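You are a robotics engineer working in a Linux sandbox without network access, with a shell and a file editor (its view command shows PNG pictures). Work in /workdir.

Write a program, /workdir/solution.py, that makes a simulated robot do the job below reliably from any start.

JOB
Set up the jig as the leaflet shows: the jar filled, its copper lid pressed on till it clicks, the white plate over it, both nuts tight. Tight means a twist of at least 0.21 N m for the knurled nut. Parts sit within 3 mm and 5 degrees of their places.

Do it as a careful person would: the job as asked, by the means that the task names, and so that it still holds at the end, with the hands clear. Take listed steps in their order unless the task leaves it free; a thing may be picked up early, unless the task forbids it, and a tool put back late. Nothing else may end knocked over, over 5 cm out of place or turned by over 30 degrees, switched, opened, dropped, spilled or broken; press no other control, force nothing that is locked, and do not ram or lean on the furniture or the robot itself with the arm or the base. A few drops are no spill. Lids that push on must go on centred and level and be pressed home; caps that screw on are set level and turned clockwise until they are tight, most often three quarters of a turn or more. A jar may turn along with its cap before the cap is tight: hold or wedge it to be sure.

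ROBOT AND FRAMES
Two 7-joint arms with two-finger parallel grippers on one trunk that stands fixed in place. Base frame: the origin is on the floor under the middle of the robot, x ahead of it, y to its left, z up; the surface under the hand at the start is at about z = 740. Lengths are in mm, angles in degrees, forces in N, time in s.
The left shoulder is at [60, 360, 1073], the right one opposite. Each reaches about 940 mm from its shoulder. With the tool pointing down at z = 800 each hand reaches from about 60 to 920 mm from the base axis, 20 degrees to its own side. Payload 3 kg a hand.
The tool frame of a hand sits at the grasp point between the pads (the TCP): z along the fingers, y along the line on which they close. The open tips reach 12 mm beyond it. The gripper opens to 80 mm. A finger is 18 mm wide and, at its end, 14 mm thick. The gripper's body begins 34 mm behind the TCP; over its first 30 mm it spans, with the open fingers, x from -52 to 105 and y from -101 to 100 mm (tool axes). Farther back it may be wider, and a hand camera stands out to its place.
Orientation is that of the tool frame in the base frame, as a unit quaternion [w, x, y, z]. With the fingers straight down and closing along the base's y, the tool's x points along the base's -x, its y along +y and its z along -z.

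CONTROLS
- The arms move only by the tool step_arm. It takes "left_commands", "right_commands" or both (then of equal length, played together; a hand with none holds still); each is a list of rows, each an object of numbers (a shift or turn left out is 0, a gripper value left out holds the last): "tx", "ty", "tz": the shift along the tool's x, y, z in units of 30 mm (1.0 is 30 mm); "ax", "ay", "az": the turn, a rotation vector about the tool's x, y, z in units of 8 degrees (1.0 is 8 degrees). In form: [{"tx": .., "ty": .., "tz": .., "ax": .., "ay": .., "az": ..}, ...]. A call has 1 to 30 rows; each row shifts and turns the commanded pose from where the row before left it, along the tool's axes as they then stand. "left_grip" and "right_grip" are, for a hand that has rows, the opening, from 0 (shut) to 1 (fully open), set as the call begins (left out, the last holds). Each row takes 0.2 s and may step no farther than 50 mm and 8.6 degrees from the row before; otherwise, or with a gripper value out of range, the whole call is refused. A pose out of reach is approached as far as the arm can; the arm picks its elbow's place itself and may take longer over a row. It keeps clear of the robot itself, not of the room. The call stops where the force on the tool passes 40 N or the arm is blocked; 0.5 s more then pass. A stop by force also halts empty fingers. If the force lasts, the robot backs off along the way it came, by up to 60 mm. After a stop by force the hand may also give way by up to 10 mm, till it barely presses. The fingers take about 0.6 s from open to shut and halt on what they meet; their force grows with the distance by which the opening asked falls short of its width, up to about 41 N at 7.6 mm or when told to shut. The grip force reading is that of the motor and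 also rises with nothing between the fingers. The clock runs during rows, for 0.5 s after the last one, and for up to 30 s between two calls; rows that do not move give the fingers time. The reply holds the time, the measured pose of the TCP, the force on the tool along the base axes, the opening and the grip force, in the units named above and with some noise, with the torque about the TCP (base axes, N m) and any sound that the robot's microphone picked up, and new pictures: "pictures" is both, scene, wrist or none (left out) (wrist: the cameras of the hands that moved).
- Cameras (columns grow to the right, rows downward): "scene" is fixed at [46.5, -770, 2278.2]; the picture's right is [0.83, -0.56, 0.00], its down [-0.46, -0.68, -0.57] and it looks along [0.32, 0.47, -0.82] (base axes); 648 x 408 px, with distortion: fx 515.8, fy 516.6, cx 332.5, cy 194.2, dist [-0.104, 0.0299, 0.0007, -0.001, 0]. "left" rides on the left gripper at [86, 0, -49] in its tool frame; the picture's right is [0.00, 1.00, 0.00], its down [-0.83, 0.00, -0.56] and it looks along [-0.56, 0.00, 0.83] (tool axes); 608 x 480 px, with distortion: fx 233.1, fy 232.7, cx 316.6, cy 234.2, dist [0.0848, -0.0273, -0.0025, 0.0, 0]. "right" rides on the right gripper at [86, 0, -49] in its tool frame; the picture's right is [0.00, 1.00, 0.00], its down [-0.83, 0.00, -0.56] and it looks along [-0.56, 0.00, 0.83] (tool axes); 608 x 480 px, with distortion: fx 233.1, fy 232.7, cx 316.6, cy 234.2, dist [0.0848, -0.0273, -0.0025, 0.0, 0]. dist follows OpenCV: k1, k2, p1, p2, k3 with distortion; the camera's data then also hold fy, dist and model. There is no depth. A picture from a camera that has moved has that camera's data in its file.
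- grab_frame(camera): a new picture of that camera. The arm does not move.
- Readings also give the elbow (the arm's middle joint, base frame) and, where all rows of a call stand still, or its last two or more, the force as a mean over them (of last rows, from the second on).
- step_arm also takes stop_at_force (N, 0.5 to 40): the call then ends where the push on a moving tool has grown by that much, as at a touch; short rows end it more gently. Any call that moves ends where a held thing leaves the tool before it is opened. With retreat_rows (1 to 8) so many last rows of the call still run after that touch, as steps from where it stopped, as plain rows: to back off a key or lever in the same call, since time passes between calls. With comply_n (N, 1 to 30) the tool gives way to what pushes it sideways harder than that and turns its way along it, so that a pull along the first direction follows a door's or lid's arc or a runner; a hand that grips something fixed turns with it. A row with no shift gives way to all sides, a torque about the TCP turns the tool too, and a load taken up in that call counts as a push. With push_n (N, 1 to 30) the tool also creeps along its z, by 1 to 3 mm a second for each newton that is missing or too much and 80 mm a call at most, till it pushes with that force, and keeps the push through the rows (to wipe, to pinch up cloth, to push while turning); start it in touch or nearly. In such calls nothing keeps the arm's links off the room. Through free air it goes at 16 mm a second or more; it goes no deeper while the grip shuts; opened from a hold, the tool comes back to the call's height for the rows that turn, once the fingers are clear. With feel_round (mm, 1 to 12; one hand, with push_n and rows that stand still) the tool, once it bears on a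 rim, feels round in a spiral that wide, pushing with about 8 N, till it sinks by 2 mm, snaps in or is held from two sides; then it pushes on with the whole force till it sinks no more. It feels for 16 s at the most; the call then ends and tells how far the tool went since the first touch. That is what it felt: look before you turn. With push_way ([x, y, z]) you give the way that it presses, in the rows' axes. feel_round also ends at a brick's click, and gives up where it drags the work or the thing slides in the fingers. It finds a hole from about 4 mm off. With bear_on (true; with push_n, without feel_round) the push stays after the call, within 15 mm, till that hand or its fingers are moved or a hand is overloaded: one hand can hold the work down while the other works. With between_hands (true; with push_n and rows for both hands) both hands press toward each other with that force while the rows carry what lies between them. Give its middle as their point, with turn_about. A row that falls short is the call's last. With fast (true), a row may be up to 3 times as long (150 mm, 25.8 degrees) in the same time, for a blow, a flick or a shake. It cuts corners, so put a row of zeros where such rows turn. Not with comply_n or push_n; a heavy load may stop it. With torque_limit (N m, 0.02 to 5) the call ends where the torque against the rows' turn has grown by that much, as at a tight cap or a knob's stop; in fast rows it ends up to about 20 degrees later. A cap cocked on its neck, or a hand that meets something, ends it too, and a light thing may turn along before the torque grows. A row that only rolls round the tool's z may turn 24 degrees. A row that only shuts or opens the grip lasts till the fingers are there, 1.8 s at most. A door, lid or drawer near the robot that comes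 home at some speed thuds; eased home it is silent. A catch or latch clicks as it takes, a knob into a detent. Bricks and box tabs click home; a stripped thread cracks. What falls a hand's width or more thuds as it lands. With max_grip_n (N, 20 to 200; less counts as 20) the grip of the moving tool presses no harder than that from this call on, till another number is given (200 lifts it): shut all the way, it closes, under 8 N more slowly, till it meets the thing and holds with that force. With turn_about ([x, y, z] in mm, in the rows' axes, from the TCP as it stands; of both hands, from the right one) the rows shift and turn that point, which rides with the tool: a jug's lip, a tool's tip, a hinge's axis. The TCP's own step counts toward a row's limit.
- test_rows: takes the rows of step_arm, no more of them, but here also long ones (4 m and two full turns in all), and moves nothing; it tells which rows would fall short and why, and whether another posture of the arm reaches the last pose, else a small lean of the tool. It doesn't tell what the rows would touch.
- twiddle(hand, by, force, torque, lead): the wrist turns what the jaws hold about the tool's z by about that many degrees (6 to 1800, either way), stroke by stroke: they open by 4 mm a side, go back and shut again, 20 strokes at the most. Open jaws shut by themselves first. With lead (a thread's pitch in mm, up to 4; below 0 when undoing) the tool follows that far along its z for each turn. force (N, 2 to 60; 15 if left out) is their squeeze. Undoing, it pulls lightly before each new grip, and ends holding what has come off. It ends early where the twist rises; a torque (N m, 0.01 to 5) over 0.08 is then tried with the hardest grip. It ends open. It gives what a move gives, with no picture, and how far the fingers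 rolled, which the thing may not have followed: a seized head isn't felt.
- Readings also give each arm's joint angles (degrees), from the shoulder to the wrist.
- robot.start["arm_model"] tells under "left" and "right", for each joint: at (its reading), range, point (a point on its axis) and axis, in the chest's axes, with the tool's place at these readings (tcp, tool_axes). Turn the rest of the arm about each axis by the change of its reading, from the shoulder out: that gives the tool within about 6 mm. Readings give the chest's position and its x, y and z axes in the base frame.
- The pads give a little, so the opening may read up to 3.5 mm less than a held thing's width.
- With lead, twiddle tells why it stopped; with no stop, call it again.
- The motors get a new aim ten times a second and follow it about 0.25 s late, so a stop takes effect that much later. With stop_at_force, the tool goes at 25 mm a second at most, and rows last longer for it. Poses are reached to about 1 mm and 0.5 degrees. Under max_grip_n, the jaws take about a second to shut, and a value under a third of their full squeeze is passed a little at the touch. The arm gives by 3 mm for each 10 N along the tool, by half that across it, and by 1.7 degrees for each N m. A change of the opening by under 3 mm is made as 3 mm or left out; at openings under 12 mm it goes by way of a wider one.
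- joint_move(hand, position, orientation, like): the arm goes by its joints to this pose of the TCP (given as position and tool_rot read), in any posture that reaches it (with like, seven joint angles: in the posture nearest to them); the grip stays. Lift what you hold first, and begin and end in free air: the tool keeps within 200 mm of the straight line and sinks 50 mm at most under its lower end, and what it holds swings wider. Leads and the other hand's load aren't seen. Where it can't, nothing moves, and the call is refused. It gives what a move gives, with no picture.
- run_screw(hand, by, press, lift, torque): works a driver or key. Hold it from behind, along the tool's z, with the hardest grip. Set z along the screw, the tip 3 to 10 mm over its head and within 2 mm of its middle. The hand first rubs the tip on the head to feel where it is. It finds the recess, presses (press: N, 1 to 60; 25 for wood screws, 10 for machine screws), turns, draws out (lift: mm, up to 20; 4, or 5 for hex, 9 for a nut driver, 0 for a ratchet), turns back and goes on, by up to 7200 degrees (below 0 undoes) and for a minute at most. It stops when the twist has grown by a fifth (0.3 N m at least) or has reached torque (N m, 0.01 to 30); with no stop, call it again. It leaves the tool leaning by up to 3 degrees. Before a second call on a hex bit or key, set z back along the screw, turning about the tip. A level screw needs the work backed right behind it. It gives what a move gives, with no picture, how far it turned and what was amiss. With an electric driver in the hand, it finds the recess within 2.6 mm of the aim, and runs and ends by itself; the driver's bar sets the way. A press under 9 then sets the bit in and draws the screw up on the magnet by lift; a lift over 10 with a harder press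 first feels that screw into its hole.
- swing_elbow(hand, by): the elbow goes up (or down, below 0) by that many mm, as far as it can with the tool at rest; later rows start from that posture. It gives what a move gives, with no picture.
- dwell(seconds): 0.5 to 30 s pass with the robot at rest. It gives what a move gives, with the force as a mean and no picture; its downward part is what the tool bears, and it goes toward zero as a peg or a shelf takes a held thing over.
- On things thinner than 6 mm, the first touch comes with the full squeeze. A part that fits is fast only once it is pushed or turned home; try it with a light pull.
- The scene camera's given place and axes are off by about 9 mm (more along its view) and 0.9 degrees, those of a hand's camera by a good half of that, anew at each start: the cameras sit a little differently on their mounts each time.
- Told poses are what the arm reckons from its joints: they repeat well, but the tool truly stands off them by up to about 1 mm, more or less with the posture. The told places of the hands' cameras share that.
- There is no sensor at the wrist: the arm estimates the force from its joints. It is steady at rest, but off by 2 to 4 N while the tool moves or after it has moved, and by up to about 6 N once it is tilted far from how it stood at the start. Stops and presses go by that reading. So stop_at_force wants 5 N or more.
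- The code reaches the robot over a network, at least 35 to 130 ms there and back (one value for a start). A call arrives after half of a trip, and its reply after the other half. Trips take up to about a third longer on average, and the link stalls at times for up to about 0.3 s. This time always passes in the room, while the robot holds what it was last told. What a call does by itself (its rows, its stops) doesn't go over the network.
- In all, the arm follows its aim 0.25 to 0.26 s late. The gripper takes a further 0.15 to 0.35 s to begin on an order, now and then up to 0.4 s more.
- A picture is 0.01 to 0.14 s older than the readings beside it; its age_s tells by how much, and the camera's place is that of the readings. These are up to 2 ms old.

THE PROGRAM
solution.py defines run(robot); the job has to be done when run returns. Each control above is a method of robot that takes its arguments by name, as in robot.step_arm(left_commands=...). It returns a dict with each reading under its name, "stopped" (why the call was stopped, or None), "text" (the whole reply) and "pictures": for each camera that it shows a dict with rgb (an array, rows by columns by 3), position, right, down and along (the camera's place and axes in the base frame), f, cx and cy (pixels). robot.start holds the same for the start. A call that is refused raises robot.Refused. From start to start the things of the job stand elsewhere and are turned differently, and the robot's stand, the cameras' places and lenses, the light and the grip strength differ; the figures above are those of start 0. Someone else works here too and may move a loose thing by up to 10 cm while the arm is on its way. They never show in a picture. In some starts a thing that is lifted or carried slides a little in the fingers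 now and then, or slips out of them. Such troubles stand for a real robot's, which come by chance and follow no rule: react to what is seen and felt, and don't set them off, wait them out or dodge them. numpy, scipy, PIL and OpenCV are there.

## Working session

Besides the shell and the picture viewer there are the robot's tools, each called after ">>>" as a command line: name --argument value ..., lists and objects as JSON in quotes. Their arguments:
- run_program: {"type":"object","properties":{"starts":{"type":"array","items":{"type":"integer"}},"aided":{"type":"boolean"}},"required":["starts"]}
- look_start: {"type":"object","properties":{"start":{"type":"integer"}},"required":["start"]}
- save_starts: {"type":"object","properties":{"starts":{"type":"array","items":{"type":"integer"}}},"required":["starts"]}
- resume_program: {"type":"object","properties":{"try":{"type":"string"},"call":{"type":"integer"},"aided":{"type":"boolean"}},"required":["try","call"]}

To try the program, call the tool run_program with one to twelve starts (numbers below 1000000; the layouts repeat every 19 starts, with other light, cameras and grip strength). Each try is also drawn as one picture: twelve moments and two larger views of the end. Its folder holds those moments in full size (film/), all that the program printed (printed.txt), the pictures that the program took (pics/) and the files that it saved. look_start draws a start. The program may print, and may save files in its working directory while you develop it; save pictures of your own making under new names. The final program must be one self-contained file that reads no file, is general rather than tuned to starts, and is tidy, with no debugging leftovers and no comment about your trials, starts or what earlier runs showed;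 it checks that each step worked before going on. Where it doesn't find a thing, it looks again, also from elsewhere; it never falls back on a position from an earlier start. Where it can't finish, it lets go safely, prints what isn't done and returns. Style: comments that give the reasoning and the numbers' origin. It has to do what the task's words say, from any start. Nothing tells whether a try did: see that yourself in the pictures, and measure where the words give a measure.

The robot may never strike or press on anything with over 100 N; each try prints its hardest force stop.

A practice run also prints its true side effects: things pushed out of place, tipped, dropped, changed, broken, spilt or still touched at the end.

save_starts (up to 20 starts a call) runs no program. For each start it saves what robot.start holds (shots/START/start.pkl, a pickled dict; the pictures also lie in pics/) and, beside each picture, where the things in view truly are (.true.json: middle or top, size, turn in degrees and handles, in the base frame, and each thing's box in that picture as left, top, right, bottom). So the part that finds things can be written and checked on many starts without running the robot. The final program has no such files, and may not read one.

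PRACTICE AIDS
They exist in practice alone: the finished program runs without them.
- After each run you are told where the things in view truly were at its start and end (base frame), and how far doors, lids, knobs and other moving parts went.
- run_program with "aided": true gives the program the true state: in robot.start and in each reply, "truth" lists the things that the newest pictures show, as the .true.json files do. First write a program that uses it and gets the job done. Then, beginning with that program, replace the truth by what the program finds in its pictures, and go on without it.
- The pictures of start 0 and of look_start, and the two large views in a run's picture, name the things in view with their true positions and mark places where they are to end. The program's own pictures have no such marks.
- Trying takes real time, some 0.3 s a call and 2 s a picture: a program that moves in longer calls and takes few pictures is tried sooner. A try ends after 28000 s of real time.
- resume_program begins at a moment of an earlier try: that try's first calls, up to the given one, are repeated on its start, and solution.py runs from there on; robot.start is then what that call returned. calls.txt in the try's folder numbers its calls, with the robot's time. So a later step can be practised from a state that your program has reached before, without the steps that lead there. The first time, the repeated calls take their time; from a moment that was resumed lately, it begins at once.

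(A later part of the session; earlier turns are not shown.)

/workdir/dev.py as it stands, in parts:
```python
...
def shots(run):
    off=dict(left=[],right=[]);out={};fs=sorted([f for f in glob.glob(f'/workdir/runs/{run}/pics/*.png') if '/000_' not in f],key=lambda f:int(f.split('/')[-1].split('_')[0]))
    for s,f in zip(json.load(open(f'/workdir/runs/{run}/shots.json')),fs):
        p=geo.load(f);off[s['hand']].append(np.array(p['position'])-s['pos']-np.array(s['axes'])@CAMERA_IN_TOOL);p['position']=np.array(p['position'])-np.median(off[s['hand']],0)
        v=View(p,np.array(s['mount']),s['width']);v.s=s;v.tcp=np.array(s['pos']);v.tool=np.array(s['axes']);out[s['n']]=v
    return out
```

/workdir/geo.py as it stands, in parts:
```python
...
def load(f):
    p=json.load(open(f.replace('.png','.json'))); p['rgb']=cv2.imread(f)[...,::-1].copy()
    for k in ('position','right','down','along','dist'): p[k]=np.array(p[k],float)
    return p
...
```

```bash
cd /workdir; grep -n "PRINT\|SLIP\|survey\|TRUE\|==\|plan\|Traceback\|Failed\|\['" runs/022_start0/log.txt | awk '/the right washer/{f=1} f' | cut -c1-330 | head -70
```

```text
102:267 == the right washer
103:267 plan washer at (739, -190) tilt 0 cost 0.4 right yaw 75 lean 0 [-0.  -0.  12.8] [739.1 -52.2 912.7] 75 [0. 0. 1.]
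109:      283 ['stopped in row 10 (right hand): the held thing left the tool']
110:283 SLIP washer 0.0 [ 749.7 -134.6  869.9] stopped in row 10 (right hand)
111:284 PRINT the right washer: the washer slipped from the fingers; looking again
112:293 survey [ 749.7 -134.6  873.9] ['nut at (771, -341) z748 t0', 'nut at (823, -325) z748 t0', 'washer at (719, -311) z744 t0', 'washer at (774, -143) z744 t0'] {'ring': 0, 'jar': 0, 'bundle': 0, 'lid': 0, 'spacer': 0, 'plate': 0, 'washer': 0, 'nut': 0}
113:      TRUE [([774.0, -143.0, 744.0], 0), ([719.0, -311.0, 744.0], 0)]
114:293 plan washer at (774, -143) tilt 0 cost 0.6 right yaw 68 lean -0 [ 0.   0.  12.8] [739.1 -52.2 912.7] 75 [0. 0. 1.]
121:      311 ['right hand out of reach, approached as far as the arm can: row 3 (row 3: joint 1 at its end (1 is at the shoulder); short by 0.0 mm and 0.0 degrees)', 'the right tool went since the first touch: [-2.6, 2.9, -0.7]']
123:312 PRINT the right washer: the washer did not go in; looking again
124:      313 ['right hand out of reach, approached as far as the arm can: row 1 (row 1: joint 1 at its end (1 is at the shoulder); short by 6.0 mm and 0.0 degrees)']
126:330 survey [ 649.8 -426.2  778.8] ['nut at (770, -340) z748 t0', 'washer at (720, -311) z744 t0', 'nut at (824, -324) z748 t180', 'washer at (650, -428) z744 t0'] {'ring': 0, 'jar': 0, 'bundle': 0, 'lid': 0, 'spacer': 0, 'plate': 0, 'washer': 0, 'nut': 0}
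127:      TRUE [([650.0, -427.0, 744.0], 0), ([719.0, -311.0, 744.0], 0)]
128:330 plan washer at (720, -311) tilt 0 cost 0.7 right yaw 75 lean -0 [ 0.   0.  12.8] [739.1 -52.2 912.7] 75 [0. 0. 1.]
135:      348 ['right hand out of reach, approached as far as the arm can: row 3 (row 3: joint 1 at its end (1 is at the shoulder); short by 0.0 mm and 0.0 degrees)', 'the right tool went since the first touch: [-3.4, -6.6, -23.8]', 'stopped in row 3 (right hand):
138:      TRUE [([650.0, -427.0, 744.0], 0), ([735.0, -61.0, 910.0], 5)]
139:353 == the left washer
140:353 plan washer at (650, -428) tilt 0 cost 4.7 right yaw 30 lean 18 [ 0.   0.  15.1] [740.6 145.3 912.7] 30 [0. 0. 1.]
146:      366 ['right hand out of reach, approached as far as the arm can: row 17 (row 17: joint 1, 2 at its end (1 is at the shoulder); short by 4.0 mm and 0.0 degrees)']
147:366 PRINT the left washer: the right arm was stopped (out of reach); looking again
149:383 survey [ 634.9 -381.1  781.1] ['nut at (770, -341) z748 t0', 'nut at (824, -325) z748 t180', 'washer at (636, -381) z744 t0'] {'ring': 0, 'jar': 0, 'bundle': 0, 'lid': 0, 'spacer': 0, 'plate': 0, 'washer': 0, 'nut': 0}
150:      TRUE [([636.0, -381.0, 744.0], 0), ([735.0, -61.0, 910.0], 5)]
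151:383 plan washer at (636, -381) tilt 0 cost 4.6 right yaw 30 lean 18 [ 0.   0.  15.1] [740.6 145.3 912.7] 30 [0. 0. 1.]
157:      396 ['right hand out of reach, approached as far as the arm can: row 21 (row 21: joint 1 at its end (1 is at the shoulder); short by 23.0 mm and 0.0 degrees)']
158:396 PRINT the left washer: the right arm was stopped (out of reach); looking again
160:412 survey [ 635.1 -380.9  780.3] ['nut at (770, -341) z748 t0', 'nut at (824, -325) z748 t180', 'washer at (635, -381) z744 t0'] {'ring': 0, 'jar': 0, 'bundle': 0, 'lid': 0, 'spacer': 0, 'plate': 0, 'washer': 0, 'nut': 0}
161:      TRUE [([635.0, -381.0, 744.0], 0), ([735.0, -61.0, 910.0], 5)]
162:412 plan washer at (635, -381) tilt 0 cost 4.6 right yaw 30 lean 18 [ 0.   0.  15.1] [740.6 145.3 912.7] 30 [0. 0. 1.]
168:      426 ['right hand out of reach, approached as far as the arm can: row 16 (row 16: joint 1, 2 at its end (1 is at the shoulder); short by 5.0 mm and 0.0 degrees)']
169:426 PRINT the left washer: the right arm was stopped (out of reach); looking again
171:443 survey [ 635.8 -380.1  781.4] ['nut at (770, -340) z748 t0', 'nut at (824, -324) z748 t180', 'washer at (635, -381) z744 t0'] {'ring': 0, 'jar': 0, 'bundle': 0, 'lid': 0, 'spacer': 0, 'plate': 0, 'washer': 0, 'nut': 0}
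172:      TRUE [([635.0, -380.0, 744.0], 0), ([735.0, -61.0, 910.0], 5)]
173:443 plan washer at (635, -381) tilt 0 cost 4.6 right yaw 30 lean 18 [ 0.   0.  15.1] [740.6 145.3 912.7] 30 [0. 0. 1.]
179:      458 ['right hand out of reach, approached as far as the arm can: row 20 (row 20: joint 1 at its end (1 is at the shoulder); short by 5.0 mm and 0.0 degrees)']
180:458 PRINT the left washer: the right arm was stopped (out of reach); looking again
181:      460 ['right hand out of reach, approached as far as the arm can: row 20 (row 20: joint 1, 2 at its end (1 is at the shoulder); short by 6.0 mm and 0.0 degrees)']
182:472 survey [642.9  90.6 834.4] ['washer at (644, 92) z744 t0'] {'ring': 0, 'jar': 0, 'bundle': 0, 'lid': 0, 'spacer': 0, 'plate': 0, 'washer': 0, 'nut': 0}
183:      TRUE [([644.0, 92.0, 744.0], 0), ([735.0, -61.0, 910.0], 5)]
184:472 plan washer at (644, 92) tilt 0 cost 5.3 left yaw 0 lean 25 [ 0.   0.  15.7] [739.6 145.8 912.3] 0 [0. 0. 1.]
192:      TRUE [([740.0, 145.0, 917.0], 1), ([734.0, -60.0, 914.0], 1)]
193:492 == the right nut
194:492 plan nut at (770, -340) tilt 0 cost 0.7 right yaw 60 lean 0 [ 0.   0.  14.8] [735.9 -58.5 928.2] 60 [0. 0. 1.]
202:      TRUE [([733.0, -61.0, 929.0], 40), ([823.0, -324.0, 748.0], 0)]
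203:516 == the left nut
204:516 plan nut at (824, -324) tilt 180 cost 32.8 right yaw 14 lean -155 [4.  0.  1.3] [ 658.1 -393.5  759. ] 15 [-0.9 -0.2 -0.3]
210:540 survey [ 658.1 -393.5  759. ] ['nut at (634, -399) z748 t180'] {'ring': 0, 'jar': 0, 'bundle': 0, 'lid': 0, 'spacer': 0, 'plate': 0, 'washer': 0, 'nut': 0}
211:      TRUE [([733.0, -61.0, 929.0], 40), ([634.0, -398.0, 748.0], 0)]
212:540 plan nut at (634, -399) tilt 180 cost 31.4 right yaw -1 lean -155 [ 4.  -0.   1.3] [ 643.4 -395.6  759. ] 0 [-1.   0.  -0.3]
218:565 survey [ 643.4 -395.6  759. ] [] {'ring': 0, 'jar': 0, 'bundle': 0, 'lid': 0, 'spacer': 0, 'plate': 0, 'washer': 0, 'nut': 1}
219:      TRUE [([733.0, -61.0, 929.0], 40), ([639.0, -401.0, 754.0], 90)]
220:Traceback (most recent call last):
235:    raise Failed(f"no {kind} was found")
236:<run_path>.Failed: no nut was found
```

```bash
cd /workdir; sed -n 55,101p runs/022_start0/log.txt | cut -c1-260; sed -n 114,140p runs/022_start0/log.txt | cut -c1-400
```

```text
164 look 0 [600.4 219.  746. ] 0.63 0.66
168 look 1 [599.9 218.7 746.3] 0.62 0.71
170 look 2 [599.7 218.7 746.9] 0.65 0.64
175 grip 70.8 [599.8 218.5 754.5] [-2.2  1.   0.4]
175 way 15 top 1 high rows 9
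182 push [739.7  49.4 911.5] 10.0 [-1.9  1.3  9.3]
183 touch [740.   49.8 907.3] 5.8 [-1.3  0.9 -1.5]
      184 ['the left tool went since the first touch: [0.1, -0.4, -0.8]']
184 felt [740.6  49.1 902.4] 0.9
      185 ['heard: snap']
185 push [741.4  48.8 901.4] [-6.8  3.2 21.8]
186 ease [741.1  49.  901.5] [-1.7  0.6  3.4]
188 centre [740.2  49.2 902.1] [-1.5  0.4  4.1]
193 confirm lid [-0.4  0.7 -1.6] 2.2 0.62 [np.int64(-1), np.float32(1.0)]
      TRUE [([738.0, 50.0, 894.0], 0)]
193 == the right spacer
193 plan spacer at (796, -96) tilt 0 cost 11.3 right yaw 90 lean 10 [-0.  -0.  25.5] [739.9 -46.6 889.7] 90 [0. 0. 1.]
197 look 0 [796.3 -95.1 752.4] 1.0 1.0
203 look 1 [796.  -94.5 752.6] 0.84 0.72
205 look 2 [796.  -94.4 752.9] 0.72 0.56
207 grip 18.8 [796.  -94.7 765. ] [-0.3 -0.7  0.8]
207 way 15 top 1 high rows 8
212 touch [739.9 -46.2 962.5] 48.3 [-2.  -1.1 -0.9]
      213 ['the right tool went since the first touch: [-0.8, -6.0, -5.9]', 'stopped in row 3 (right hand): it sank and bears again, or is held from two sides']
213 felt [739.2 -52.6 955.8] 41.6
218 confirm spacer [0.3 3.5 0. ] 0.8 0.38 [np.float32(0.37), np.float32(0.4)]
      TRUE [([738.0, -125.0, 750.0], 90), ([757.0, -95.0, 752.0], 0)]
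218 == the left spacer
218 plan spacer at (756, -94) tilt 0 cost 11.4 right yaw 98 lean 28 [-0.   0.  25.5] [740.5 145.4 889.7] 30 [0. 0. 1.]
220 look 0 [757.3 -94.9 752.5] 0.76 0.76
224 look 1 [756.9 -92.8 752.5] 0.59 0.65
226 look 2 [757.1 -94.  753.4] 0.68 0.78
231 grip 19.2 [756.4 -94.  766. ] [-1.  -2.1 -0.9]
231 way 31 top 4 high rows 12
236 touch [740.5 145.3 914.4] -0.4 [-1.3 -1.2  1.6]
241 confirm spacer [ 0.1 -0.3  0.4] 0.2 0.84 [np.float32(1.0), np.float32(0.95)]
      TRUE [([740.0, 145.0, 890.0], 0)]
241 == the plate
241 plan plate at (623, -186) tilt 0 cost 2.4 left yaw -87 lean 0 [ 0.   0.  13.8] [739.9  49.8 902.3] -90 [0. 0. 1.]
245 look 0 [ 623.  -185.5  758.8] 0.95 0.95
251 look 1 [ 622.8 -185.9  758.9] 0.94 0.93
253 look 2 [ 622.8 -185.6  759.3] 0.81 0.5
257 grip 57.6 [ 622.5 -185.8  767.8] [-2.9  1.3 -1.5]
257 way 17 top 2 high rows 12
262 touch [740.2  49.3 915.2] -0.6 [-1.  -0.1 -0.2]
267 confirm plate [-0.  -1.6 -0.3] 1.0 0.7 [np.int64(-1), np.int64(-1)]
      TRUE [([740.0, 50.0, 907.0], 1)]
293 plan washer at (774, -143) tilt 0 cost 0.6 right yaw 68 lean -0 [ 0.   0.  12.8] [739.1 -52.2 912.7] 75 [0. 0. 1.]
295 look 0 [ 773.9 -143.2  743.9] 1.0 1.0
297 look 1 [ 774.  -143.1  743.9] 1.0 1.0
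299 look 2 [ 774.1 -143.   744.2] 0.86 1.0
304 grip 22.8 [ 774.8 -142.3  752.4] [-1.8 -0.6 -0.7]
304 way 14 top 4 high rows 11
310 touch [739.1 -50.7 947.8] 22.9 [-0.9  0.5 -1.2]
      311 ['right hand out of reach, approached as far as the arm can: row 3 (row 3: joint 1 at its end (1 is at the shoulder); short by 0.0 mm and 0.0 degrees)', 'the right tool went since the first touch: [-2.6, 2.9, -0.7]']
311 felt [736.6 -47.8 946.8] 21.9
312 PRINT the right washer: the washer did not go in; looking again
      313 ['right hand out of reach, approached as far as the arm can: row 1 (row 1: joint 1 at its end (1 is at the shoulder); short by 6.0 mm and 0.0 degrees)']
313 way 21 top 200 high rows 7
330 survey [ 649.8 -426.2  778.8] ['nut at (770, -340) z748 t0', 'washer at (720, -311) z744 t0', 'nut at (824, -324) z748 t180', 'washer at (650, -428) z744 t0'] {'ring': 0, 'jar': 0, 'bundle': 0, 'lid': 0, 'spacer': 0, 'plate': 0, 'washer': 0, 'nut': 0}
      TRUE [([650.0, -427.0, 744.0], 0), ([719.0, -311.0, 744.0], 0)]
330 plan washer at (720, -311) tilt 0 cost 0.7 right yaw 75 lean -0 [ 0.   0.  12.8] [739.1 -52.2 912.7] 75 [0. 0. 1.]
332 look 0 [ 720.  -310.6  744. ] 1.0 1.0
336 look 1 [ 719.8 -310.4  744. ] 1.0 1.0
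338 look 2 [ 719.9 -310.1  744. ] 1.0 1.0
343 grip 22.8 [ 719.9 -309.5  752.9] [-0.8  0.1 -1.2]
343 way 17 top 4 high rows 11
347 touch [739.5 -51.4 948.3] 22.7 [-2.2  0.8 -2.1]
      348 ['right hand out of reach, approached as far as the arm can: row 3 (row 3: joint 1 at its end (1 is at the shoulder); short by 0.0 mm and 0.0 degrees)', 'the right tool went since the first touch: [-3.4, -6.6, -23.8]', 'stopped in row 3 (right hand):
348 felt [736.1 -57.9 924.4] -1.2
353 confirm washer [ 0.8  1.7 -0.9] 0.5 0.14 [np.float32(0.5), np.float32(0.37)]
      TRUE [([650.0, -427.0, 744.0], 0), ([735.0, -61.0, 910.0], 5)]
353 == the left washer
353 plan washer at (650, -428) tilt 0 cost 4.7 right yaw 30 lean 18 [ 0.   0.  15.1] [740.6 145.3 912.7] 30 [0. 0. 1.]
```

```bash
cd /workdir; for d in runs/022_start*; do echo "## $d"; grep -h -A4 "SLIP" $d/log.txt | grep "SLIP\|survey\|TRUE" | sed "s/{'ring.*//" | cut -c1-330; done
```

```text
## runs/022_start0
283 SLIP washer 0.0 [ 749.7 -134.6  869.9] stopped in row 10 (right hand)
293 survey [ 749.7 -134.6  873.9] ['nut at (771, -341) z748 t0', 'nut at (823, -325) z748 t0', 'washer at (719, -311) z744 t0', 'washer at (774, -143) z744 t0'] 
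      TRUE [([774.0, -143.0, 744.0], 0), ([719.0, -311.0, 744.0], 0)]
## runs/022_start1
## runs/022_start10
## runs/022_start11
213 SLIP spacer 0.0 [ 755.9 -101.6  894.7] stopped in row 8 (right hand):
223 survey [ 755.9 -101.5  907.2] ['nut at (779, -364) z748 t0', 'nut at (771, -300) z748 t0', 'spacer at (557, -39) z753 t0', 'washer at (658, -314) z744 t0', 'plate at (584, -199) z758 t0', 'washer at (667, -264) z744 t0', 'spacer at (885, -175) z749 t90'] 
      TRUE [([557.0, -39.0, 752.0], 0), ([886.0, -174.0, 750.0], 90)]
234 SLIP spacer 0.0 [743.4 -85.9 932.7] stopped in row 18 (right hand)
244 survey [743.4 -86.  945.2] ['nut at (771, -300) z748 t0', 'washer at (658, -314) z744 t0', 'plate at (585, -199) z758 t0', 'washer at (667, -264) z744 t0', 'spacer at (885, -175) z749 t90', 'spacer at (760, -108) z752 t0'] 
      TRUE [([760.0, -108.0, 752.0], 0), ([886.0, -174.0, 750.0], 90)]
281 SLIP spacer 0.0 [ 774.1 -199.3  761.2] stopped in row 11 (right hand)
291 survey [ 772.3 -188.5  767.2] ['nut at (779, -363) z748 t0', 'nut at (770, -300) z748 t0', 'washer at (658, -314) z744 t0', 'plate at (585, -198) z758 t0', 'washer at (667, -264) z744 t0', 'spacer at (778, -196) z750 t90'] 
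      TRUE [([740.0, -45.0, 890.0], 0), ([778.0, -195.0, 750.0], 90)]
376 SLIP washer 0.0 [ 701.8 -192.6  752.4] stopped in row 5 (right hand):
386 survey [ 701.8 -192.6  756.4] ['nut at (779, -364) z748 t0', 'nut at (770, -300) z748 t0', 'washer at (659, -316) z744 t0', 'washer at (691, -245) z744 t0'] 
      TRUE [([690.0, -244.0, 744.0], 0), ([658.0, -314.0, 744.0], 0)]
## runs/022_start12
100 SLIP bundle 34.2 [832.6 145.1 786. ] stopped in row 10 (left hand):
110 survey [832.4 144.9 841. ] ['lid at (625, 212) z747 t0', 'bundle at (831, 208) z795 t0'] 
      TRUE [([575.0, 439.0, 795.0], 0), ([663.0, 422.0, 795.0], 0), ([831.0, 208.0, 795.0], 0)]
## runs/022_start14
## runs/022_start2
137 SLIP bundle 18.6 [658.3 351.9 752.4] stopped in row 4 (left hand): 
147 survey [658.3 352.  807.4] ['bundle at (718, 457) z795 t0', 'lid at (607, 213) z746 t0', 'bundle at (639, 440) z795 t0'] 
      TRUE [([762.0, 70.0, 815.0], 0), ([639.0, 440.0, 795.0], 0), ([718.0, 457.0, 795.0], 0)]
395 SLIP nut 15.4 [ 656.5 -315.4  772.3] stopped in row 12 (right hand)
405 survey [ 649.4 -319.4  769.9] ['nut at (645, -324) z748 t180'] 
      TRUE [([646.0, -325.0, 748.0], 0), ([740.0, -45.0, 936.0], 0)]
## runs/022_start4
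172 SLIP bundle 11.7 [762.2 424.9 751.2] stopped in row 5 (left hand): 
182 survey [762.6 424.6 806.2] ['bundle at (631, 460) z795 t0', 'lid at (649, 328) z746 t0', 'bundle at (732, 472) z795 t0'] 
      TRUE [([631.0, 460.0, 795.0], 0), ([732.0, 472.0, 795.0], 0), ([764.0, 69.0, 815.0], 0)]
215 SLIP bundle 0.0 [686.  410.1 760.5] stopped in row 5 (left hand): 
225 survey [685.9 410.  815.5] ['lid at (649, 328) z746 t0', 'bundle at (675, 420) z763 t89'] 
      TRUE [([718.0, 70.0, 815.0], 0), ([674.0, 420.0, 762.0], 90), ([762.0, 69.0, 815.0], 0)]
## runs/022_start5
## runs/022_start6
147 SLIP bundle 27.9 [627.1 388.2 758.7] stopped in row 4 (left hand): 
157 survey [627.  388.  813.7] ['lid at (649, 301) z746 t0'] 
      TRUE [([-186.0, 370.0, 22.0], 90), ([719.0, 69.0, 815.0], 0), ([762.0, 69.0, 815.0], 0)]
## runs/022_start7
## runs/022_start8
199 SLIP spacer 0.0 [ 743.4 -116.1  880.2] stopped in row 7 (right hand):
209 survey [ 743.3 -116.   892.7] ['nut at (887, -328) z748 t0', 'nut at (748, -339) z748 t0', 'washer at (587, -328) z743 t0', 'plate at (616, -132) z757 t0', 'spacer at (698, -193) z752 t0', 'washer at (602, -283) z743 t0', 'spacer at (749, -155) z752 t0'] 
      TRUE [([750.0, -155.0, 752.0], 0), ([698.0, -193.0, 752.0], 0)]
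```

```bash
cd /workdir; for d in runs/022_start*; do echo "## $d"; grep -h -A1 "felt\|confirm nut" $d/log.txt | grep -v "^--" | grep "felt\|TRUE" | cut -c1-130 | tr '\n' ';' | sed 's/  */ /g'; echo; done; cat runs/022_start0/calls.txt | sed -n 305,314p | cut -c1-300; ls runs/022_start0
```

```text
## runs/022_start0
184 felt [740.6 49.1 902.4] 0.9;213 felt [739.2 -52.6 955.8] 41.6;311 felt [736.6 -47.8 946.8] 21.9;348 felt [736.1 -57.9 924.4] -1.2; TRUE [([733.0, -61.0, 929.0], 40), ([823.0, -324.0, 748.0], 0)];
## runs/022_start1
174 felt [738.4 50. 902. ] 0.9;296 felt [738.8 144.5 927. ] 0.7;315 felt [742. -43.6 942.2] -0.3; TRUE [([740.0, -45.0, 936.0], 0), ([894.0, -308.0, 748.0], 0)];336 felt [741.6 145.4 943. ] -0.2; TRUE [([740.0, -45.0, 936.0], 0), ([740.0, 145.0, 936.0], 0)]; TRUE [([740.0, -45.0, 929.0], 0), ([740.0, 145.0, 936.0], 0)]; TRUE [([740.0, -45.0, 929.0], 0), ([740.0, 145.0, 929.0], 0)];
## runs/022_start10
227 felt [738.9 144.1 897.6] -12.4;321 felt [741.3 -44. 942.7] -0.8; TRUE [([740.0, -45.0, 936.0], 0), ([893.0, -308.0, 748.0], 0)]; TRUE [([740.0, -45.0, 936.0], 0), ([740.0, 145.0, 936.0], 0)]; TRUE [([740.0, -45.0, 929.0], 0), ([740.0, 145.0, 936.0], 0)]; TRUE [([740.0, -45.0, 929.0], 0), ([740.0, 145.0, 929.0], 0)];
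## runs/022_start11
263 felt [741. -45.4 901.1] -6.4;
## runs/022_start12
58 felt [696.2 92.9 775.8] 1.0;86 felt [689.4 39.9 892.1] 1.7;255 felt [739.8 144.7 898.8] -21.1; TRUE [([740.0, -45.0, 936.0], 0), ([762.0, -307.0, 748.0], 0)]; TRUE [([740.0, -45.0, 936.0], 0), ([740.0, 145.0, 936.0], 0)]; TRUE [([740.0, -45.0, 929.0], 0), ([740.0, 145.0, 936.0], 0)]; TRUE [([740.0, -45.0, 929.0], 0), ([740.0, 145.0, 929.0], 0)];
## runs/022_start14
299 felt [742. -43.7 941.9] -0.8; TRUE [([740.0, -45.0, 936.0], 0), ([861.0, -332.0, 748.0], 0)];321 felt [741.1 145.8 942.6] -0.3; TRUE [([740.0, -45.0, 936.0], 0), ([740.0, 145.0, 936.0], 0)]; TRUE [([740.0, -45.0, 929.0], 0), ([740.0, 145.0, 936.0], 0)]; TRUE [([740.0, -45.0, 929.0], 0), ([740.0, 145.0, 929.0], 0)];
## runs/022_start2
211 felt [739.7 49.3 902.9] 1.8;267 felt [739.8 144.5 903.2] -10.9;332 felt [739. 145.4 927. ] 0.9;377 felt [741. -44.8 942.9] -0.5; TRUE [([735.0, -326.0, 748.0], 0), ([740.0, -45.0, 936.0], 0)];
## runs/022_start4
86 felt [689.1 27.8 897.8] 9.7;
## runs/022_start5
177 felt [742.3 51.5 901.6] -0.5;299 felt [738.8 144. 927.1] 0.8;324 felt [741.5 -44. 942.3] 0.3; TRUE [([740.0, -45.0, 936.0], 0), ([933.0, -261.0, 748.0], 0)];346 felt [739.3 145.2 943.8] 0.1; TRUE [([740.0, -45.0, 936.0], 0), ([740.0, 145.0, 936.0], 0)]; TRUE [([740.0, -45.0, 929.0], 0), ([740.0, 145.0, 936.0], 0)]; TRUE [([740.0, -45.0, 929.0], 0), ([740.0, 145.0, 929.0], 0)];
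## runs/022_start6

## runs/022_start7
174 felt [741.6 51.4 902.8] 0.3;220 felt [733.1 144.8 908.4] -5.0;298 felt [738.2 144.8 928.1] 0.9; TRUE [([740.0, -45.0, 936.0], 0), ([892.0, -290.0, 748.0], 0)];343 felt [741. 145.5 943.6] -0.7; TRUE [([740.0, -45.0, 936.0], 0), ([740.0, 145.0, 936.0], 0)]; TRUE [([740.0, -45.0, 929.0], 0), ([740.0, 145.0, 936.0], 0)]; TRUE [([740.0, -45.0, 929.0], 0), ([740.0, 145.0, 929.0], 0)];
## runs/022_start8
226 felt [734.2 -50.5 951.7] 44.6;283 felt [733.5 147.2 892.2] -10.5;
305 480.3 s step_arm
306 481.1 s step_arm
307 481.9 s step_arm
308 482.8 s step_arm
309 483.7 s step_arm
310 485.2 s step_arm
311 502.4 s step_arm
312 503.5 s step_arm
313 504.3 s step_arm
314 509.3 s step_arm
calls.txt
film
film.png
log.txt
pics
printed.txt
shots.json
solution.py
```

```bash
cd /workdir; sed -n '/== bundle 3/,$p' runs/022_start6/log.txt | cut -c1-250 | head -30; sed -n 143,158p runs/022_start6/calls.txt; python - <<'E'
import json
for s in json.load(open('/workdir/runs/022_start6/shots.json')):
    if 138<s['n']<160: print(s['n'],[round(x) for x in s['pos']],[t for t in s['truth'] if 'bundle' in t[0]])
E
cat exp/drop.py | head -60; cat fell.py | head -40
```

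```text
133 == bundle 3
133 plan bundle at (606, 441) tilt 0 cost 30.3 left yaw 0 lean -18 [  6.2   0.  111. ] [740.9  25.6 772.7] 78 [0. 0. 1.]
135 look 0 [608.3 442.7 794.9] 0.53 0.53
139 look 1 [608.5 442.4 794.9] 0.44 0.63
141 look 2 [608.  440.5 794.9] 0.6 0.75
146 grip 42.9 [613.2 440.3 850.6] [ 1.4  0.3 -1.9]
146 way 25 top 5 high rows 8
      147 ['stopped in row 4 (left hand): the held thing left the tool']
147 SLIP bundle 27.9 [627.1 388.2 758.7] stopped in row 4 (left hand): 
      148 ['heard: thud']
148 PRINT bundle 3: the bundle slipped from the fingers; looking again
157 survey [627.  388.  813.7] ['lid at (649, 301) z746 t0'] {'ring': 0, 'jar': 0, 'bundle': 1, 'lid': 0, 'spacer': 0, 'plate': 0, 'washer': 0, 'nut': 0}
      TRUE [([-186.0, 370.0, 22.0], 90), ([719.0, 69.0, 815.0], 0), ([762.0, 69.0, 815.0], 0)]
165 survey [629.9 309.9   0. ] ['lid at (650, 300) z746 t0'] {'ring': 0, 'jar': 0, 'bundle': 1, 'lid': 0, 'spacer': 0, 'plate': 0, 'washer': 0, 'nut': 0}
      TRUE [([-186.0, 370.0, 22.0], 90), ([719.0, 69.0, 815.0], 0), ([762.0, 69.0, 815.0], 0)]
173 survey [629.9 569.9   0. ] [] {'ring': 0, 'jar': 0, 'bundle': 1, 'lid': 0, 'spacer': 0, 'plate': 0, 'washer': 0, 'nut': 0}
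      TRUE [([-186.0, 370.0, 22.0], 90), ([719.0, 69.0, 815.0], 0), ([762.0, 69.0, 815.0], 0)]
181 survey [869.9 309.9   0. ] ['lid at (650, 300) z746 t0'] {'ring': 0, 'jar': 0, 'bundle': 1, 'lid': 0, 'spacer': 0, 'plate': 0, 'washer': 0, 'nut': 0}
      TRUE [([-186.0, 370.0, 22.0], 90), ([719.0, 69.0, 815.0], 0), ([762.0, 69.0, 815.0], 0)]
189 survey [869.9 569.9   0. ] [] {'ring': 0, 'jar': 0, 'bundle': 1, 'lid': 0, 'spacer': 0, 'plate': 0, 'washer': 0, 'nut': 0}
      TRUE [([-186.0, 370.0, 22.0], 90), ([719.0, 69.0, 815.0], 0), ([762.0, 69.0, 815.0], 0)]
199 survey [629.9  49.9   0. ] ['plate at (600, -182) z758 t0', 'spacer at (677, -149) z752 t0', 'lid at (650, 300) z746 t0'] {'ring': 0, 'jar': 0, 'bundle': 1, 'lid': 0, 'spacer': 0, 'plate': 0, 'washer': 0, 'nut': 0}
      TRUE [([-186.0, 370.0, 22.0], 90), ([719.0, 69.0, 815.0], 0), ([762.0, 69.0, 815.0], 0)]
207 survey [869.9  49.9   0. ] [] {'ring': 0, 'jar': 0, 'bundle': 1, 'lid': 0, 'spacer': 0, 'plate': 0, 'washer': 0, 'nut': 0}
      TRUE [([-186.0, 370.0, 22.0], 90), ([719.0, 69.0, 815.0], 0), ([762.0, 69.0, 815.0], 0)]
215 survey [ 629.9 -210.1    0. ] ['nut at (847, -347) z748 t0', 'plate at (600, -181) z758 t0', 'nut at (755, -310) z748 t0', 'washer at (779, -363) z743 t0', 'washer at (664, -283) z744 t0', 'spacer at (677, -149) z752 t0', 'spacer at (695, -228) z
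      TRUE [([-186.0, 370.0, 22.0], 90), ([719.0, 69.0, 815.0], 0), ([762.0, 69.0, 815.0], 0)]
223 survey [ 869.9 -210.1    0. ] ['washer at (664, -283) z744 t0', 'spacer at (677, -149) z752 t0', 'nut at (847, -346) z748 t0', 'nut at (756, -311) z748 t0', 'washer at (779, -363) z743 t0', 'spacer at (695, -228) z752 t0'] {'ring': 0, 'jar': 0, '
      TRUE [([-186.0, 370.0, 22.0], 90), ([719.0, 69.0, 815.0], 0), ([762.0, 69.0, 815.0], 0)]
231 survey [ 629.9 -470.1    0. ] ['nut at (847, -346) z748 t0', 'spacer at (695, -228) z752 t0', 'washer at (664, -282) z743 t0', 'nut at (755, -311) z748 t0', 'washer at (779, -362) z743 t0'] {'ring': 0, 'jar': 0, 'bundle': 1, 'lid': 0, 'spacer': 0
143 192.6 s step_arm
144 193.3 s step_arm
145 194.1 s step_arm
146 195.8 s step_arm
147 197.3 s step_arm
148 198.5 s step_arm
149 199.8 s step_arm
150 201.7 s step_arm
151 201.8 s grab_frame
152 205.3 s step_arm
153 205.4 s grab_frame
154 210.6 s step_arm
155 210.6 s grab_frame
156 213.8 s step_arm
157 213.8 s grab_frame
158 219.7 s step_arm
139 [615, 443, 896] [['sample bundle', [607.0, 441.0, 795.0], -86.0, 0], ['sample bundle', [719.0, 69.0, 815.0], -98.0, 0], ['sample bundle', [762.0, 69.0, 815.0], -79.0, 0]]
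141 [615, 443, 850] [['sample bundle', [607.0, 441.0, 795.0], -86.0, 0], ['sample bundle', [719.0, 69.0, 815.0], -98.0, 0], ['sample bundle', [762.0, 69.0, 815.0], -79.0, 0]]
151 [568, 388, 1001] [['sample bundle', [-186.0, 370.0, 22.0], 98.0, 90], ['sample bundle', [719.0, 69.0, 815.0], -98.0, 0], ['sample bundle', [762.0, 69.0, 815.0], -79.0, 0]]
153 [641, 426, 1000] [['sample bundle', [-186.0, 370.0, 22.0], 98.0, 90], ['sample bundle', [719.0, 69.0, 815.0], -98.0, 0], ['sample bundle', [762.0, 69.0, 815.0], -79.0, 0]]
155 [626, 358, 1000] [['sample bundle', [-186.0, 370.0, 22.0], 98.0, 90], ['sample bundle', [719.0, 69.0, 815.0], -98.0, 0], ['sample bundle', [762.0, 69.0, 815.0], -79.0, 0]]
157 [586, 385, 1000] [['sample bundle', [-186.0, 370.0, 22.0], 98.0, 90], ['sample bundle', [719.0, 69.0, 815.0], -98.0, 0], ['sample bundle', [762.0, 69.0, 815.0], -79.0, 0]]
159 [570, 310, 1000] [['sample bundle', [-186.0, 370.0, 22.0], 98.0, 90], ['sample bundle', [719.0, 69.0, 815.0], -98.0, 0], ['sample bundle', [762.0, 69.0, 815.0], -79.0, 0]]

def _run(self):
    self.robot.kind='x'
    self.get_bearings()
    rng=np.random.default_rng(int(self.left.position[0]*10+self.loose[0].foot[0]*100))
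    kinds=['lid','jar','ring','plate','bundle','spacer','spacer','nut','nut','washer']
    rng.shuffle(kinds)
    for kind in kinds:
        self.note('==','the '+kind)
        parts=[p for p in self.loose if p.kind==kind]
        if not parts: continue
        cost,part,grip=self.plan_pick(parts,(self.left,self.right),PITCHES)
        if part is None: continue
        arm=grip.arm; self.doubted=True; self.survey=lambda *a:None
        try: self.pick(part,grip)
        except (Retry,Failed) as e:
            self.note('skip',e); 
            if part in self.loose: self.loose.remove(part)
            if 'slipped' not in str(e): continue
        else:
            goal=at(self.jig.post(arm.side) if kind in('spacer','nut','washer') else self.jig.centre,arm.aim[2]); way=goal-arm.aim; f=rng.uniform(0,.8)
            arm.move(arm.aim+f*way,arm.angles+np.r_[0,rng.uniform(-10,10,2)],step=30)
            arm.move(arm.aim+unit(way)*rng.choice([1,100]),step=25,opening=grip.opening)
        arm.jaws(80); here=arm.position.copy()
        arm.move(at(here,1080),(0,0,0)); arm.look()
        T=[t for t in self.robot.rep['truth'] if t['name'].split()[-1]==kind]
        if not T: self.note('LOST',kind); continue
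        t=max(T,key=lambda t:min([apart(t['centre'],p.foot) for p in self.loose if p.kind==kind]+[50])-.1*apart(t['centre'],here))
        c=np.array(t['centre'],float); n0=self.robot.n
        try:
            for d,yaw in ((-60,0),(40,70),(30,-90),(40,-175)):
                self.glance(arm,at(c,1000)+rng.uniform(-40,40,3)*(1,1,0)+d*heading(yaw*arm.side),yaw*arm.side)
        except Retry: pass
        self.note('FELL',kind,c,'yaw',t['yaw'],'tilt',t['tilt'],'from',here,'shots',n0,self.robot.n)
Job.run=_run
from dev import *
import re,os
def cases():
    if os.path.exists('v/fell.pkl'): return pickle.load(open('v/fell.pkl','rb'))
    out=[]
    for d in sorted(glob.glob('runs/019_start*')):
        S=shots(d[5:])
        for l in open(d+'/log.txt'):
            m=re.match(r'\d+ FELL (\w+) \[(.*?)\] yaw (\S+) tilt (\S+) from .* shots (\d+) (\d+)',l)
            if not m: continue
            V=[v for n,v in S.items() if int(m[5])<n<=int(m[6])]; c=np.array(m[2].split(),float)
            if len(V)<4 or c[2]<700: continue
            T={}
            for v in V:
                for t in v.s['truth']:
                    T={k:x for k,x in T.items() if not(k[0]==t[0] and apart(k[1],t[1])<8)}; T[t[0],tuple(t[1])]=t
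            out.append(dict(run=d[5:],kind=m[1],c=c,tilt=float(m[4]),truth=list(T.values()),pics=[(v.picture,v.mount,v.opening) for v in V]))
    pickle.dump(out,open('v/fell.pkl','wb')); return out
def views(c): return [View(*p) for p in c['pics']]
if __name__=='__main__':
    C=cases(); print(len(C)); ims=[]
    want=[('nut',180),('nut',43),('nut',0),('spacer',90),('washer',90),('bundle',90),('jar',90),('lid',180),('lid',23),('plate',13)]
    for k,t in want:
        c=[c for c in C if c['kind']==k and c['tilt']==t][0]
        for v in views(c)[:4:2]+views(c)[3:]:
            r=int({'bundle':70,'jar':110,'lid':70,'plate':130}.get(k,25)); u=v.project(c['c'])
            ims.append(cv2.resize(draw(v,[],3,(u[0]-r,u[1]-r,u[0]+r,u[1]+r),1.1),(230,230),interpolation=cv2.INTER_AREA))
    sheet(ims,6)
```

```bash
cd /workdir; python - <<'E'
import pickle,numpy as np
s=pickle.load(open('shots/0/start.pkl','rb'))
print([k for k in s])
for h in('left','right'):
    m=s['arm_model'][h]
    for k,v in m.items():
        if isinstance(v,list) and isinstance(v[0],dict):
            for j in v: print(h,j)
        else: print(h,k,v)
E
cat kin.py; for s in 11 12; do grep -h "out of reach\|force\b" runs/022_start$s/log.txt | cut -c1-220 | head -8; done; grep -l "at its end" runs/02*/log.txt
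```

```text
['stopped', 'text', 'time_s', 'left_position', 'left_tool_rot', 'left_ft_force', 'left_wrist_torque', 'left_gripper_width', 'left_finger_force', 'left_joint angles', 'left_elbow', 'right_position', 'right_tool_rot', 'right_ft_force', 'right_wrist_torque', 'right_gripper_width', 'right_finger_force', 'right_joint angles', 'right_elbow', 'chest position', 'chest axes', 'pictures', 'arm_model']
left at [13.62, 13.8, 4.56, 90.79, -1.13, 75.46, 18.34]
left range [[-164.0, 164.0], [-99.0, 99.0], [-164.0, 164.0], [6.0, 174.0], [-164.0, 164.0], [-33.0, 179.0], [-209.0, 119.0]]
left point [[60.0, 360.0, 0.0], [60.0, 360.0, 0.0], [133.3, 342.2, 306.9], [209.3, 317.1, 287.3], [582.3, 195.1, 270.6], [582.3, 195.1, 270.6], [665.9, 167.5, 163.6]]
left axis [[0.0, 0.0, -1.0], [0.2355, 0.9719, 0.0], [-0.2319, 0.0562, -0.9711], [0.3098, 0.9506, -0.019], [-0.9188, 0.3045, 0.2512], [0.3146, 0.9492, 0.0001], [0.0001, -0.0001, 1.0]]
left slides [False, False, False, False, False, False, False]
left tcp [665.8, 167.5, 63.6]
left tool_axes [[-1.0, -0.0001, 0.0001], [-0.0001, 1.0, 0.0001], [-0.0001, 0.0001, -1.0]]
right at [5.55, -5.85, 3.48, 110.17, 0.38, 75.66, 8.97]
right range [[-164.0, 164.0], [-99.0, 99.0], [-164.0, 164.0], [6.0, 174.0], [-164.0, 164.0], [-33.0, 179.0], [-209.0, 119.0]]
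right point [[60.0, -360.0, 0.0], [60.0, -360.0, 0.0], [28.0, -363.1, 314.4], [109.0, -350.2, 322.7], [496.7, -288.9, 307.6], [496.7, -288.9, 307.6], [583.6, -275.2, 200.6]]
right axis [[0.0, 0.0, 1.0], [-0.0967, 0.9953, 0.0], [-0.1014, -0.0098, 0.9948], [-0.1566, 0.9877, -0.0062], [0.9572, 0.1502, -0.2475], [-0.1549, 0.9879, 0.0002], [0.0001, 0.0002, -1.0]]
right slides [False, False, False, False, False, False, False]
right tcp [583.6, -275.2, 100.6]
right tool_axes [[-1.0, 0.001, -0.0001], [0.001, 1.0, 0.0002], [0.0001, 0.0002, -1.0]]
from lib0 import *
from scipy.optimize import least_squares
class Kin:
    def __init__(s,start,h):
        m=start['arm_model'][h]; s.at=np.array(m['at']); s.rng=np.array(m['range'])
        C=np.array(start['chest axes']).T; c=np.array(start['chest position'])
        s.pt=np.array(m['point'])@C.T+c; s.ax=np.array(m['axis'])@C.T; s.ax/=np.linalg.norm(s.ax,axis=1,keepdims=True)
        s.tcp=C@np.array(m['tcp'])+c; s.R=C@np.array(m['tool_axes']).T
    def fk(s,q,all=False):
        R=np.eye(3);t=np.zeros(3);pts=[]
        for i in range(7):
            pts.append(R@s.pt[i]+t)
            Ri=rv(s.ax[i]*(q[i]-s.at[i])); t=t+R@(s.pt[i]-Ri@s.pt[i]); R=R@Ri
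        if all: return np.array(pts)
        return R@s.tcp+t,R@s.R
    def ik(s,p,R,q0=None):
        q0=s.at if q0 is None else q0
        def f(q):
            a,B=s.fk(q); return np.r_[a-p,3*Rot.from_matrix(B@R.T).as_rotvec(degrees=True),0.002*(q-q0),0.01*q[2]]
        r=least_squares(f,q0,bounds=(s.rng[:,0]-1e-3,s.rng[:,1]+1e-3))
        return r.x,np.linalg.norm(r.fun[:6])
      263 ['the right tool went since the first touch: [0.9, 0.5, 0.1]', 'stopped in row 3 (right hand): the force on the tool passed its limit at 40 N (the readings are from after the stop)']
      352 ['stopped in row 1 (right hand): the force on the tool passed its limit at 40 N (the readings are from after the stop)']
      398 ['right hand out of reach, approached as far as the arm can: row 15 (row 15: joint 1 at its end (1 is at the shoulder); short by 6.0 mm and 0.0 degrees)']
398 PRINT the right washer: the right arm was stopped (out of reach); looking again
      399 ['right hand out of reach, approached as far as the arm can: row 1 (row 1: joint 1 at its end (1 is at the shoulder); short by 3.0 mm and 0.0 degrees)']
      425 ['right hand out of reach, approached as far as the arm can: row 13 (row 13: joint 1 at its end (1 is at the shoulder); short by 3.0 mm and 0.0 degrees)']
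425 PRINT the right washer: the right arm was stopped (out of reach); looking again
      453 ['right hand out of reach, approached as far as the arm can: row 13 (row 13: joint 1 at its end (1 is at the shoulder); short by 8.0 mm and 0.0 degrees)']
      323 ['stopped in row 10 (right hand): the force on the tool passed its limit at 40 N (the readings are from after the stop)']
runs/022_start0/log.txt
runs/022_start11/log.txt
```

```bash
cd /workdir; for s in 0 1 2 4 5 6 7 8 10 11 12 14; do echo "## $s: $(grep -h 'in hand\|touch \[\|touch -\|touch [0-9]' runs/022_start$s/log.txt | grep -v went | sed -E 's/^[0-9]+ in hand (\[[^]]*\]) ([0-9.]{3})[0-9]* (.*)/H\1 t\2 \3;/; s/^[0-9]+ touch \[[^]]*\] ([-0-9.]+).*/\1/; s/^[0-9]+ touch /b/' | tr '\n' ' ' | sed 's/  */ /g')"; done; sed -n '/== the jar/,/== bundle 1/p' runs/022_start4/log.txt | cut -c1-220;  sed -n '/== the right spacer/,/== the plate/p' runs/022_start8/log.txt | grep -v look | cut -c1-220
```

```text
## 0: H[0.2 0.5 0.4] t0.5 0.82; 0.1 H[-0.8 -2. 1.3] t0.6 0.7; 0.3 b-3.2 b-1.3 b-4.6 5.8 48.3 -0.4 -0.6 22.9 22.7 0.7 -1.6 
## 1: H[-0.9 -0. 2.1] t0.8 0.71; -0.5 H[ 0.3 -1.7 0.1] t0.5 0.57; 1.6 b-2.8 b-2.4 b0.4 8.4 0.5 28.2 10.1 0.7 23.7 7.3 7.7 
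## 2: H[-0.3 0.8 -0.1] t0.1 0.67; 0.4 H[-1.1 -2.5 1.6] t0.9 0.54; 1.2 b-3.2 b-2.7 b-3.2 8.1 -0.5 47.3 0.6 0.4 23.9 7.3 
## 4: H[0.3 0.8 0.6] t0.2 0.84; 0.4 H[ 2.6 -1.1 -1.1] t0.8 0.52; 15.6 H[-3.7 -1.9 0.9] t2.3 0.55; H[ 1.2 -2. -0.5] t0.6 0.49; 2.2 b-2.9 b-1.8 
## 5: H[0.1 0.9 0.1] t0.1 0.81; 0.2 H[ 2.6 -0.7 -0.7] t0.8 0.47; 1.8 b-3.2 b-1.7 b-0.9 5.1 0.6 0.4 0.4 0.4 23.3 7.8 7.5 
## 6: H[0.4 0.2 2.2] t0.5 0.85; 0.1 H[ 1.6 -1.2 -0.3] t0.3 0.46; 1.8 b-3.2 b0.1 
## 7: H[-0.2 0.7 -1. ] t0.9 0.83; 0.5 H[-0.1 -1.9 0.3] t0.6 0.57; 1.4 b-3.0 b-2.8 b0.3 5.9 0.0 52.7 0.0 0.4 24.1 -0.0 7.6 
## 8: H[-0.6 -0.4 0.1] t1.0 0.84; -0.2 H[ 0. -1.4 0. ] t0.6 0.48; 1.9 b-2.8 b-0.6 b-3.1 0.3 51.6 -1.2 47.4 0.0 
## 10: H[0.6 0.4 0.1] t0.3 0.84; -0.3 H[ 1.1 -2. 0.7] t0.9 0.48; 1.6 b-2.2 b-1.0 b-1.8 3.6 0.1 44.4 0.3 0.1 0.2 6.6 -1.1 
## 11: H[-0.4 0.5 0.1] t0.4 0.74; 1.0 H[-1.6 -1.5 0.7] t0.9 0.61; 1.1 b-3.1 b-3.3 b-2.9 46.9 25.1 0.5 
## 12: H[0.1 0.4 2. ] t0.5 0.55; 3.9 H[ 1.3 -0.9 -0.1] t0.5 0.51; 15.5 b-2.5 b-0.9 b-2.8 0.7 0.8 35.1 3.2 0.5 0.6 -0.2 -0.1 
## 14: H[-1.3 0.1 0.6] t1.1 0.75; -0.9 H[-1.3 -2.5 -0.4] t0.6 0.55; 2.8 b-3.1 b-3.2 b0.7 -0.1 16.1 0.5 0.4 1.1 7.0 7.5 
64 == the jar
64 plan jar at (813, 287) tilt 0 cost 0.7 left yaw -52 lean 0 [  0.  -53.5 134. ] [739.6  50.2 755.6] -65 [0. 0. 1.]
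68 look 0 [813.3 287.  811.6] 0.8 0.8
72 look 1 [813.4 287.  811.6] 0.59 0.57
74 look 2 [813.5 287.1 811.6] 0.47 0.24
78 grip 1.6 [770.8 254.6 874.3] [-0.4  0.4 -0.2]
78 way 12 top 0 high rows 0
80 in hand [ 2.6 -1.1 -1.1] 0.841569434786111 0.52
85 touch [692.4  26.1 903.7] 15.6 [-1.1  0.1  0.5]
      86 ['the left tool went since the first touch: [-3.1, 0.8, -5.6]', 'stopped in row 3 (left hand): it sank and bears again, or is held from two sides']
86 felt [689.1  27.8 897.8] 9.7
87 PRINT the jar: the jar did not go in; looking again
88 way 14 top 35 high rows 0
90 in hand [-3.7 -1.9  0.9] 2.3825767157557305 0.55
106 survey [767.9 269.8 898.6] ['bundle at (707, 467) z795 t0', 'bundle at (630, 460) z795 t0', 'lid at (649, 326) z747 t0', 'bundle at (816, 430) z795 t0', 'jar at (815, 296) z812 t0'] {'ring': 0, 'jar': 0, 'bundle': 0,
      TRUE [([815.0, 296.0, 811.0], 0)]
106 plan jar at (815, 296) tilt 0 cost 0.7 left yaw -52 lean 0 [  0.  -53.5 134. ] [739.6  50.2 755.6] -59 [0. 0. 1.]
108 look 0 [814.8 295.9 811.9] 0.79 0.79
114 look 1 [814.9 295.9 812. ] 0.69 0.59
116 look 2 [814.8 295.8 812.3] 0.6 0.42
121 grip 2.0 [772.8 263.7 875.6] [ 0.   0.4 -0.1]
121 way 13 top 0 high rows 0
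123 in hand [ 1.2 -2.  -0.5] 0.6082519678324578 0.49
128 touch [695.5  21.5 891.1] 2.2 [ 0.4 -0.1  0.7]
133 confirm jar [-1.3  0.5  1.1] 1.1 0.56 [np.float32(0.63), np.float32(0.58)]
      TRUE [([741.0, 49.0, 827.0], 0)]
133 == bundle 1
187 == the right spacer
187 plan spacer at (699, -144) tilt 0 cost 4.7 right yaw 45 lean 0 [ 0.  0. 19.] [739.2 -45.6 888.4] 45 [0. 0. 1.]
198 grip 19.2 [ 698.4 -144.1  759. ] [0.3 0.6 0.4]
198 way 13 top 2 high rows 9
      199 ['stopped in row 7 (right hand): the held thing left the tool']
199 SLIP spacer 0.0 [ 743.4 -116.1  880.2] stopped in row 7 (right hand):
209 survey [ 743.3 -116.   892.7] ['nut at (887, -328) z748 t0', 'nut at (748, -339) z748 t0', 'washer at (587, -328) z743 t0', 'plate at (616, -132) z757 t0', 'spacer at (698, -193) z752 t0', 'washer at (602, -283) z743
      TRUE [([750.0, -155.0, 752.0], 0), ([698.0, -193.0, 752.0], 0)]
209 plan spacer at (749, -155) tilt 0 cost 4.7 right yaw 45 lean -0 [ 0.  0. 19.] [739.2 -45.6 888.4] 45 [0. 0. 1.]
220 grip 19.4 [ 750.  -155.3  758.6] [-1.8 -0.6  0.7]
220 way 13 top 4 high rows 10
225 touch [739.9 -45.  958.7] 51.6 [-1.3  0.7  0.1]
      226 ['the right tool went since the first touch: [-5.9, -4.9, -6.4]', 'stopped in row 3 (right hand): it sank and bears again, or is held from two sides']
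226 felt [734.2 -50.5 951.7] 44.6
228 way 23 top 203 high rows 6
242 survey [ 664.9 -453.9  795.2] ['nut at (887, -328) z748 t0', 'spacer at (698, -193) z752 t0', 'nut at (748, -339) z748 t0', 'washer at (587, -327) z743 t0', 'washer at (603, -282) z743 t0', 'spacer at (663, -456) z74
      TRUE [([663.0, -457.0, 750.0], 90), ([698.0, -193.0, 752.0], 0)]
242 plan spacer at (698, -193) tilt 0 cost 4.8 right yaw 45 lean -0 [ 0.  0. 19.] [739.2 -45.6 888.4] 45 [0. 0. 1.]
255 grip 19.5 [ 697.9 -193.1  758.6] [-0.8  1.   0. ]
255 way 17 top 1 high rows 7
260 touch [739.2 -45.4 906.2] -1.2 [-0.4  1.8  1.5]
265 confirm spacer [ 0.7  1.4 -1.1] 0.9 0.81 [np.float32(0.97), np.float32(0.94)]
      TRUE [([663.0, -457.0, 750.0], 90), ([740.0, -45.0, 890.0], 0)]
265 == the left spacer
265 plan spacer at (663, -456) tilt 90 cost 11.0 right yaw 46 lean 50 [-6. -0. 14.] [739.3 146.4 888.4] -15 [0. 0. 1.]
275 grip 19.0 [ 664.9 -454.8  755.4] [ 0.5 -1.2 -0.1]
275 way 33 top 4 high rows 8
282 touch [732.3 148.2 950.1] 47.4 [-1.2  1.  -0.3]
      283 ['the right tool went since the first touch: [0.9, -1.1, -58.1]', 'stopped in row 3 (right hand): it sank and bears again, or is held from two sides']
283 felt [733.5 147.2 892.2] -10.5
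288 confirm spacer [ 0.6 -0.8 -0. ] 0.2 0.82 [np.float32(1.0), np.float32(0.92)]
      TRUE [([740.0, 146.0, 890.0], 0), ([740.0, -45.0, 890.0], 0)]
288 == the plate
```

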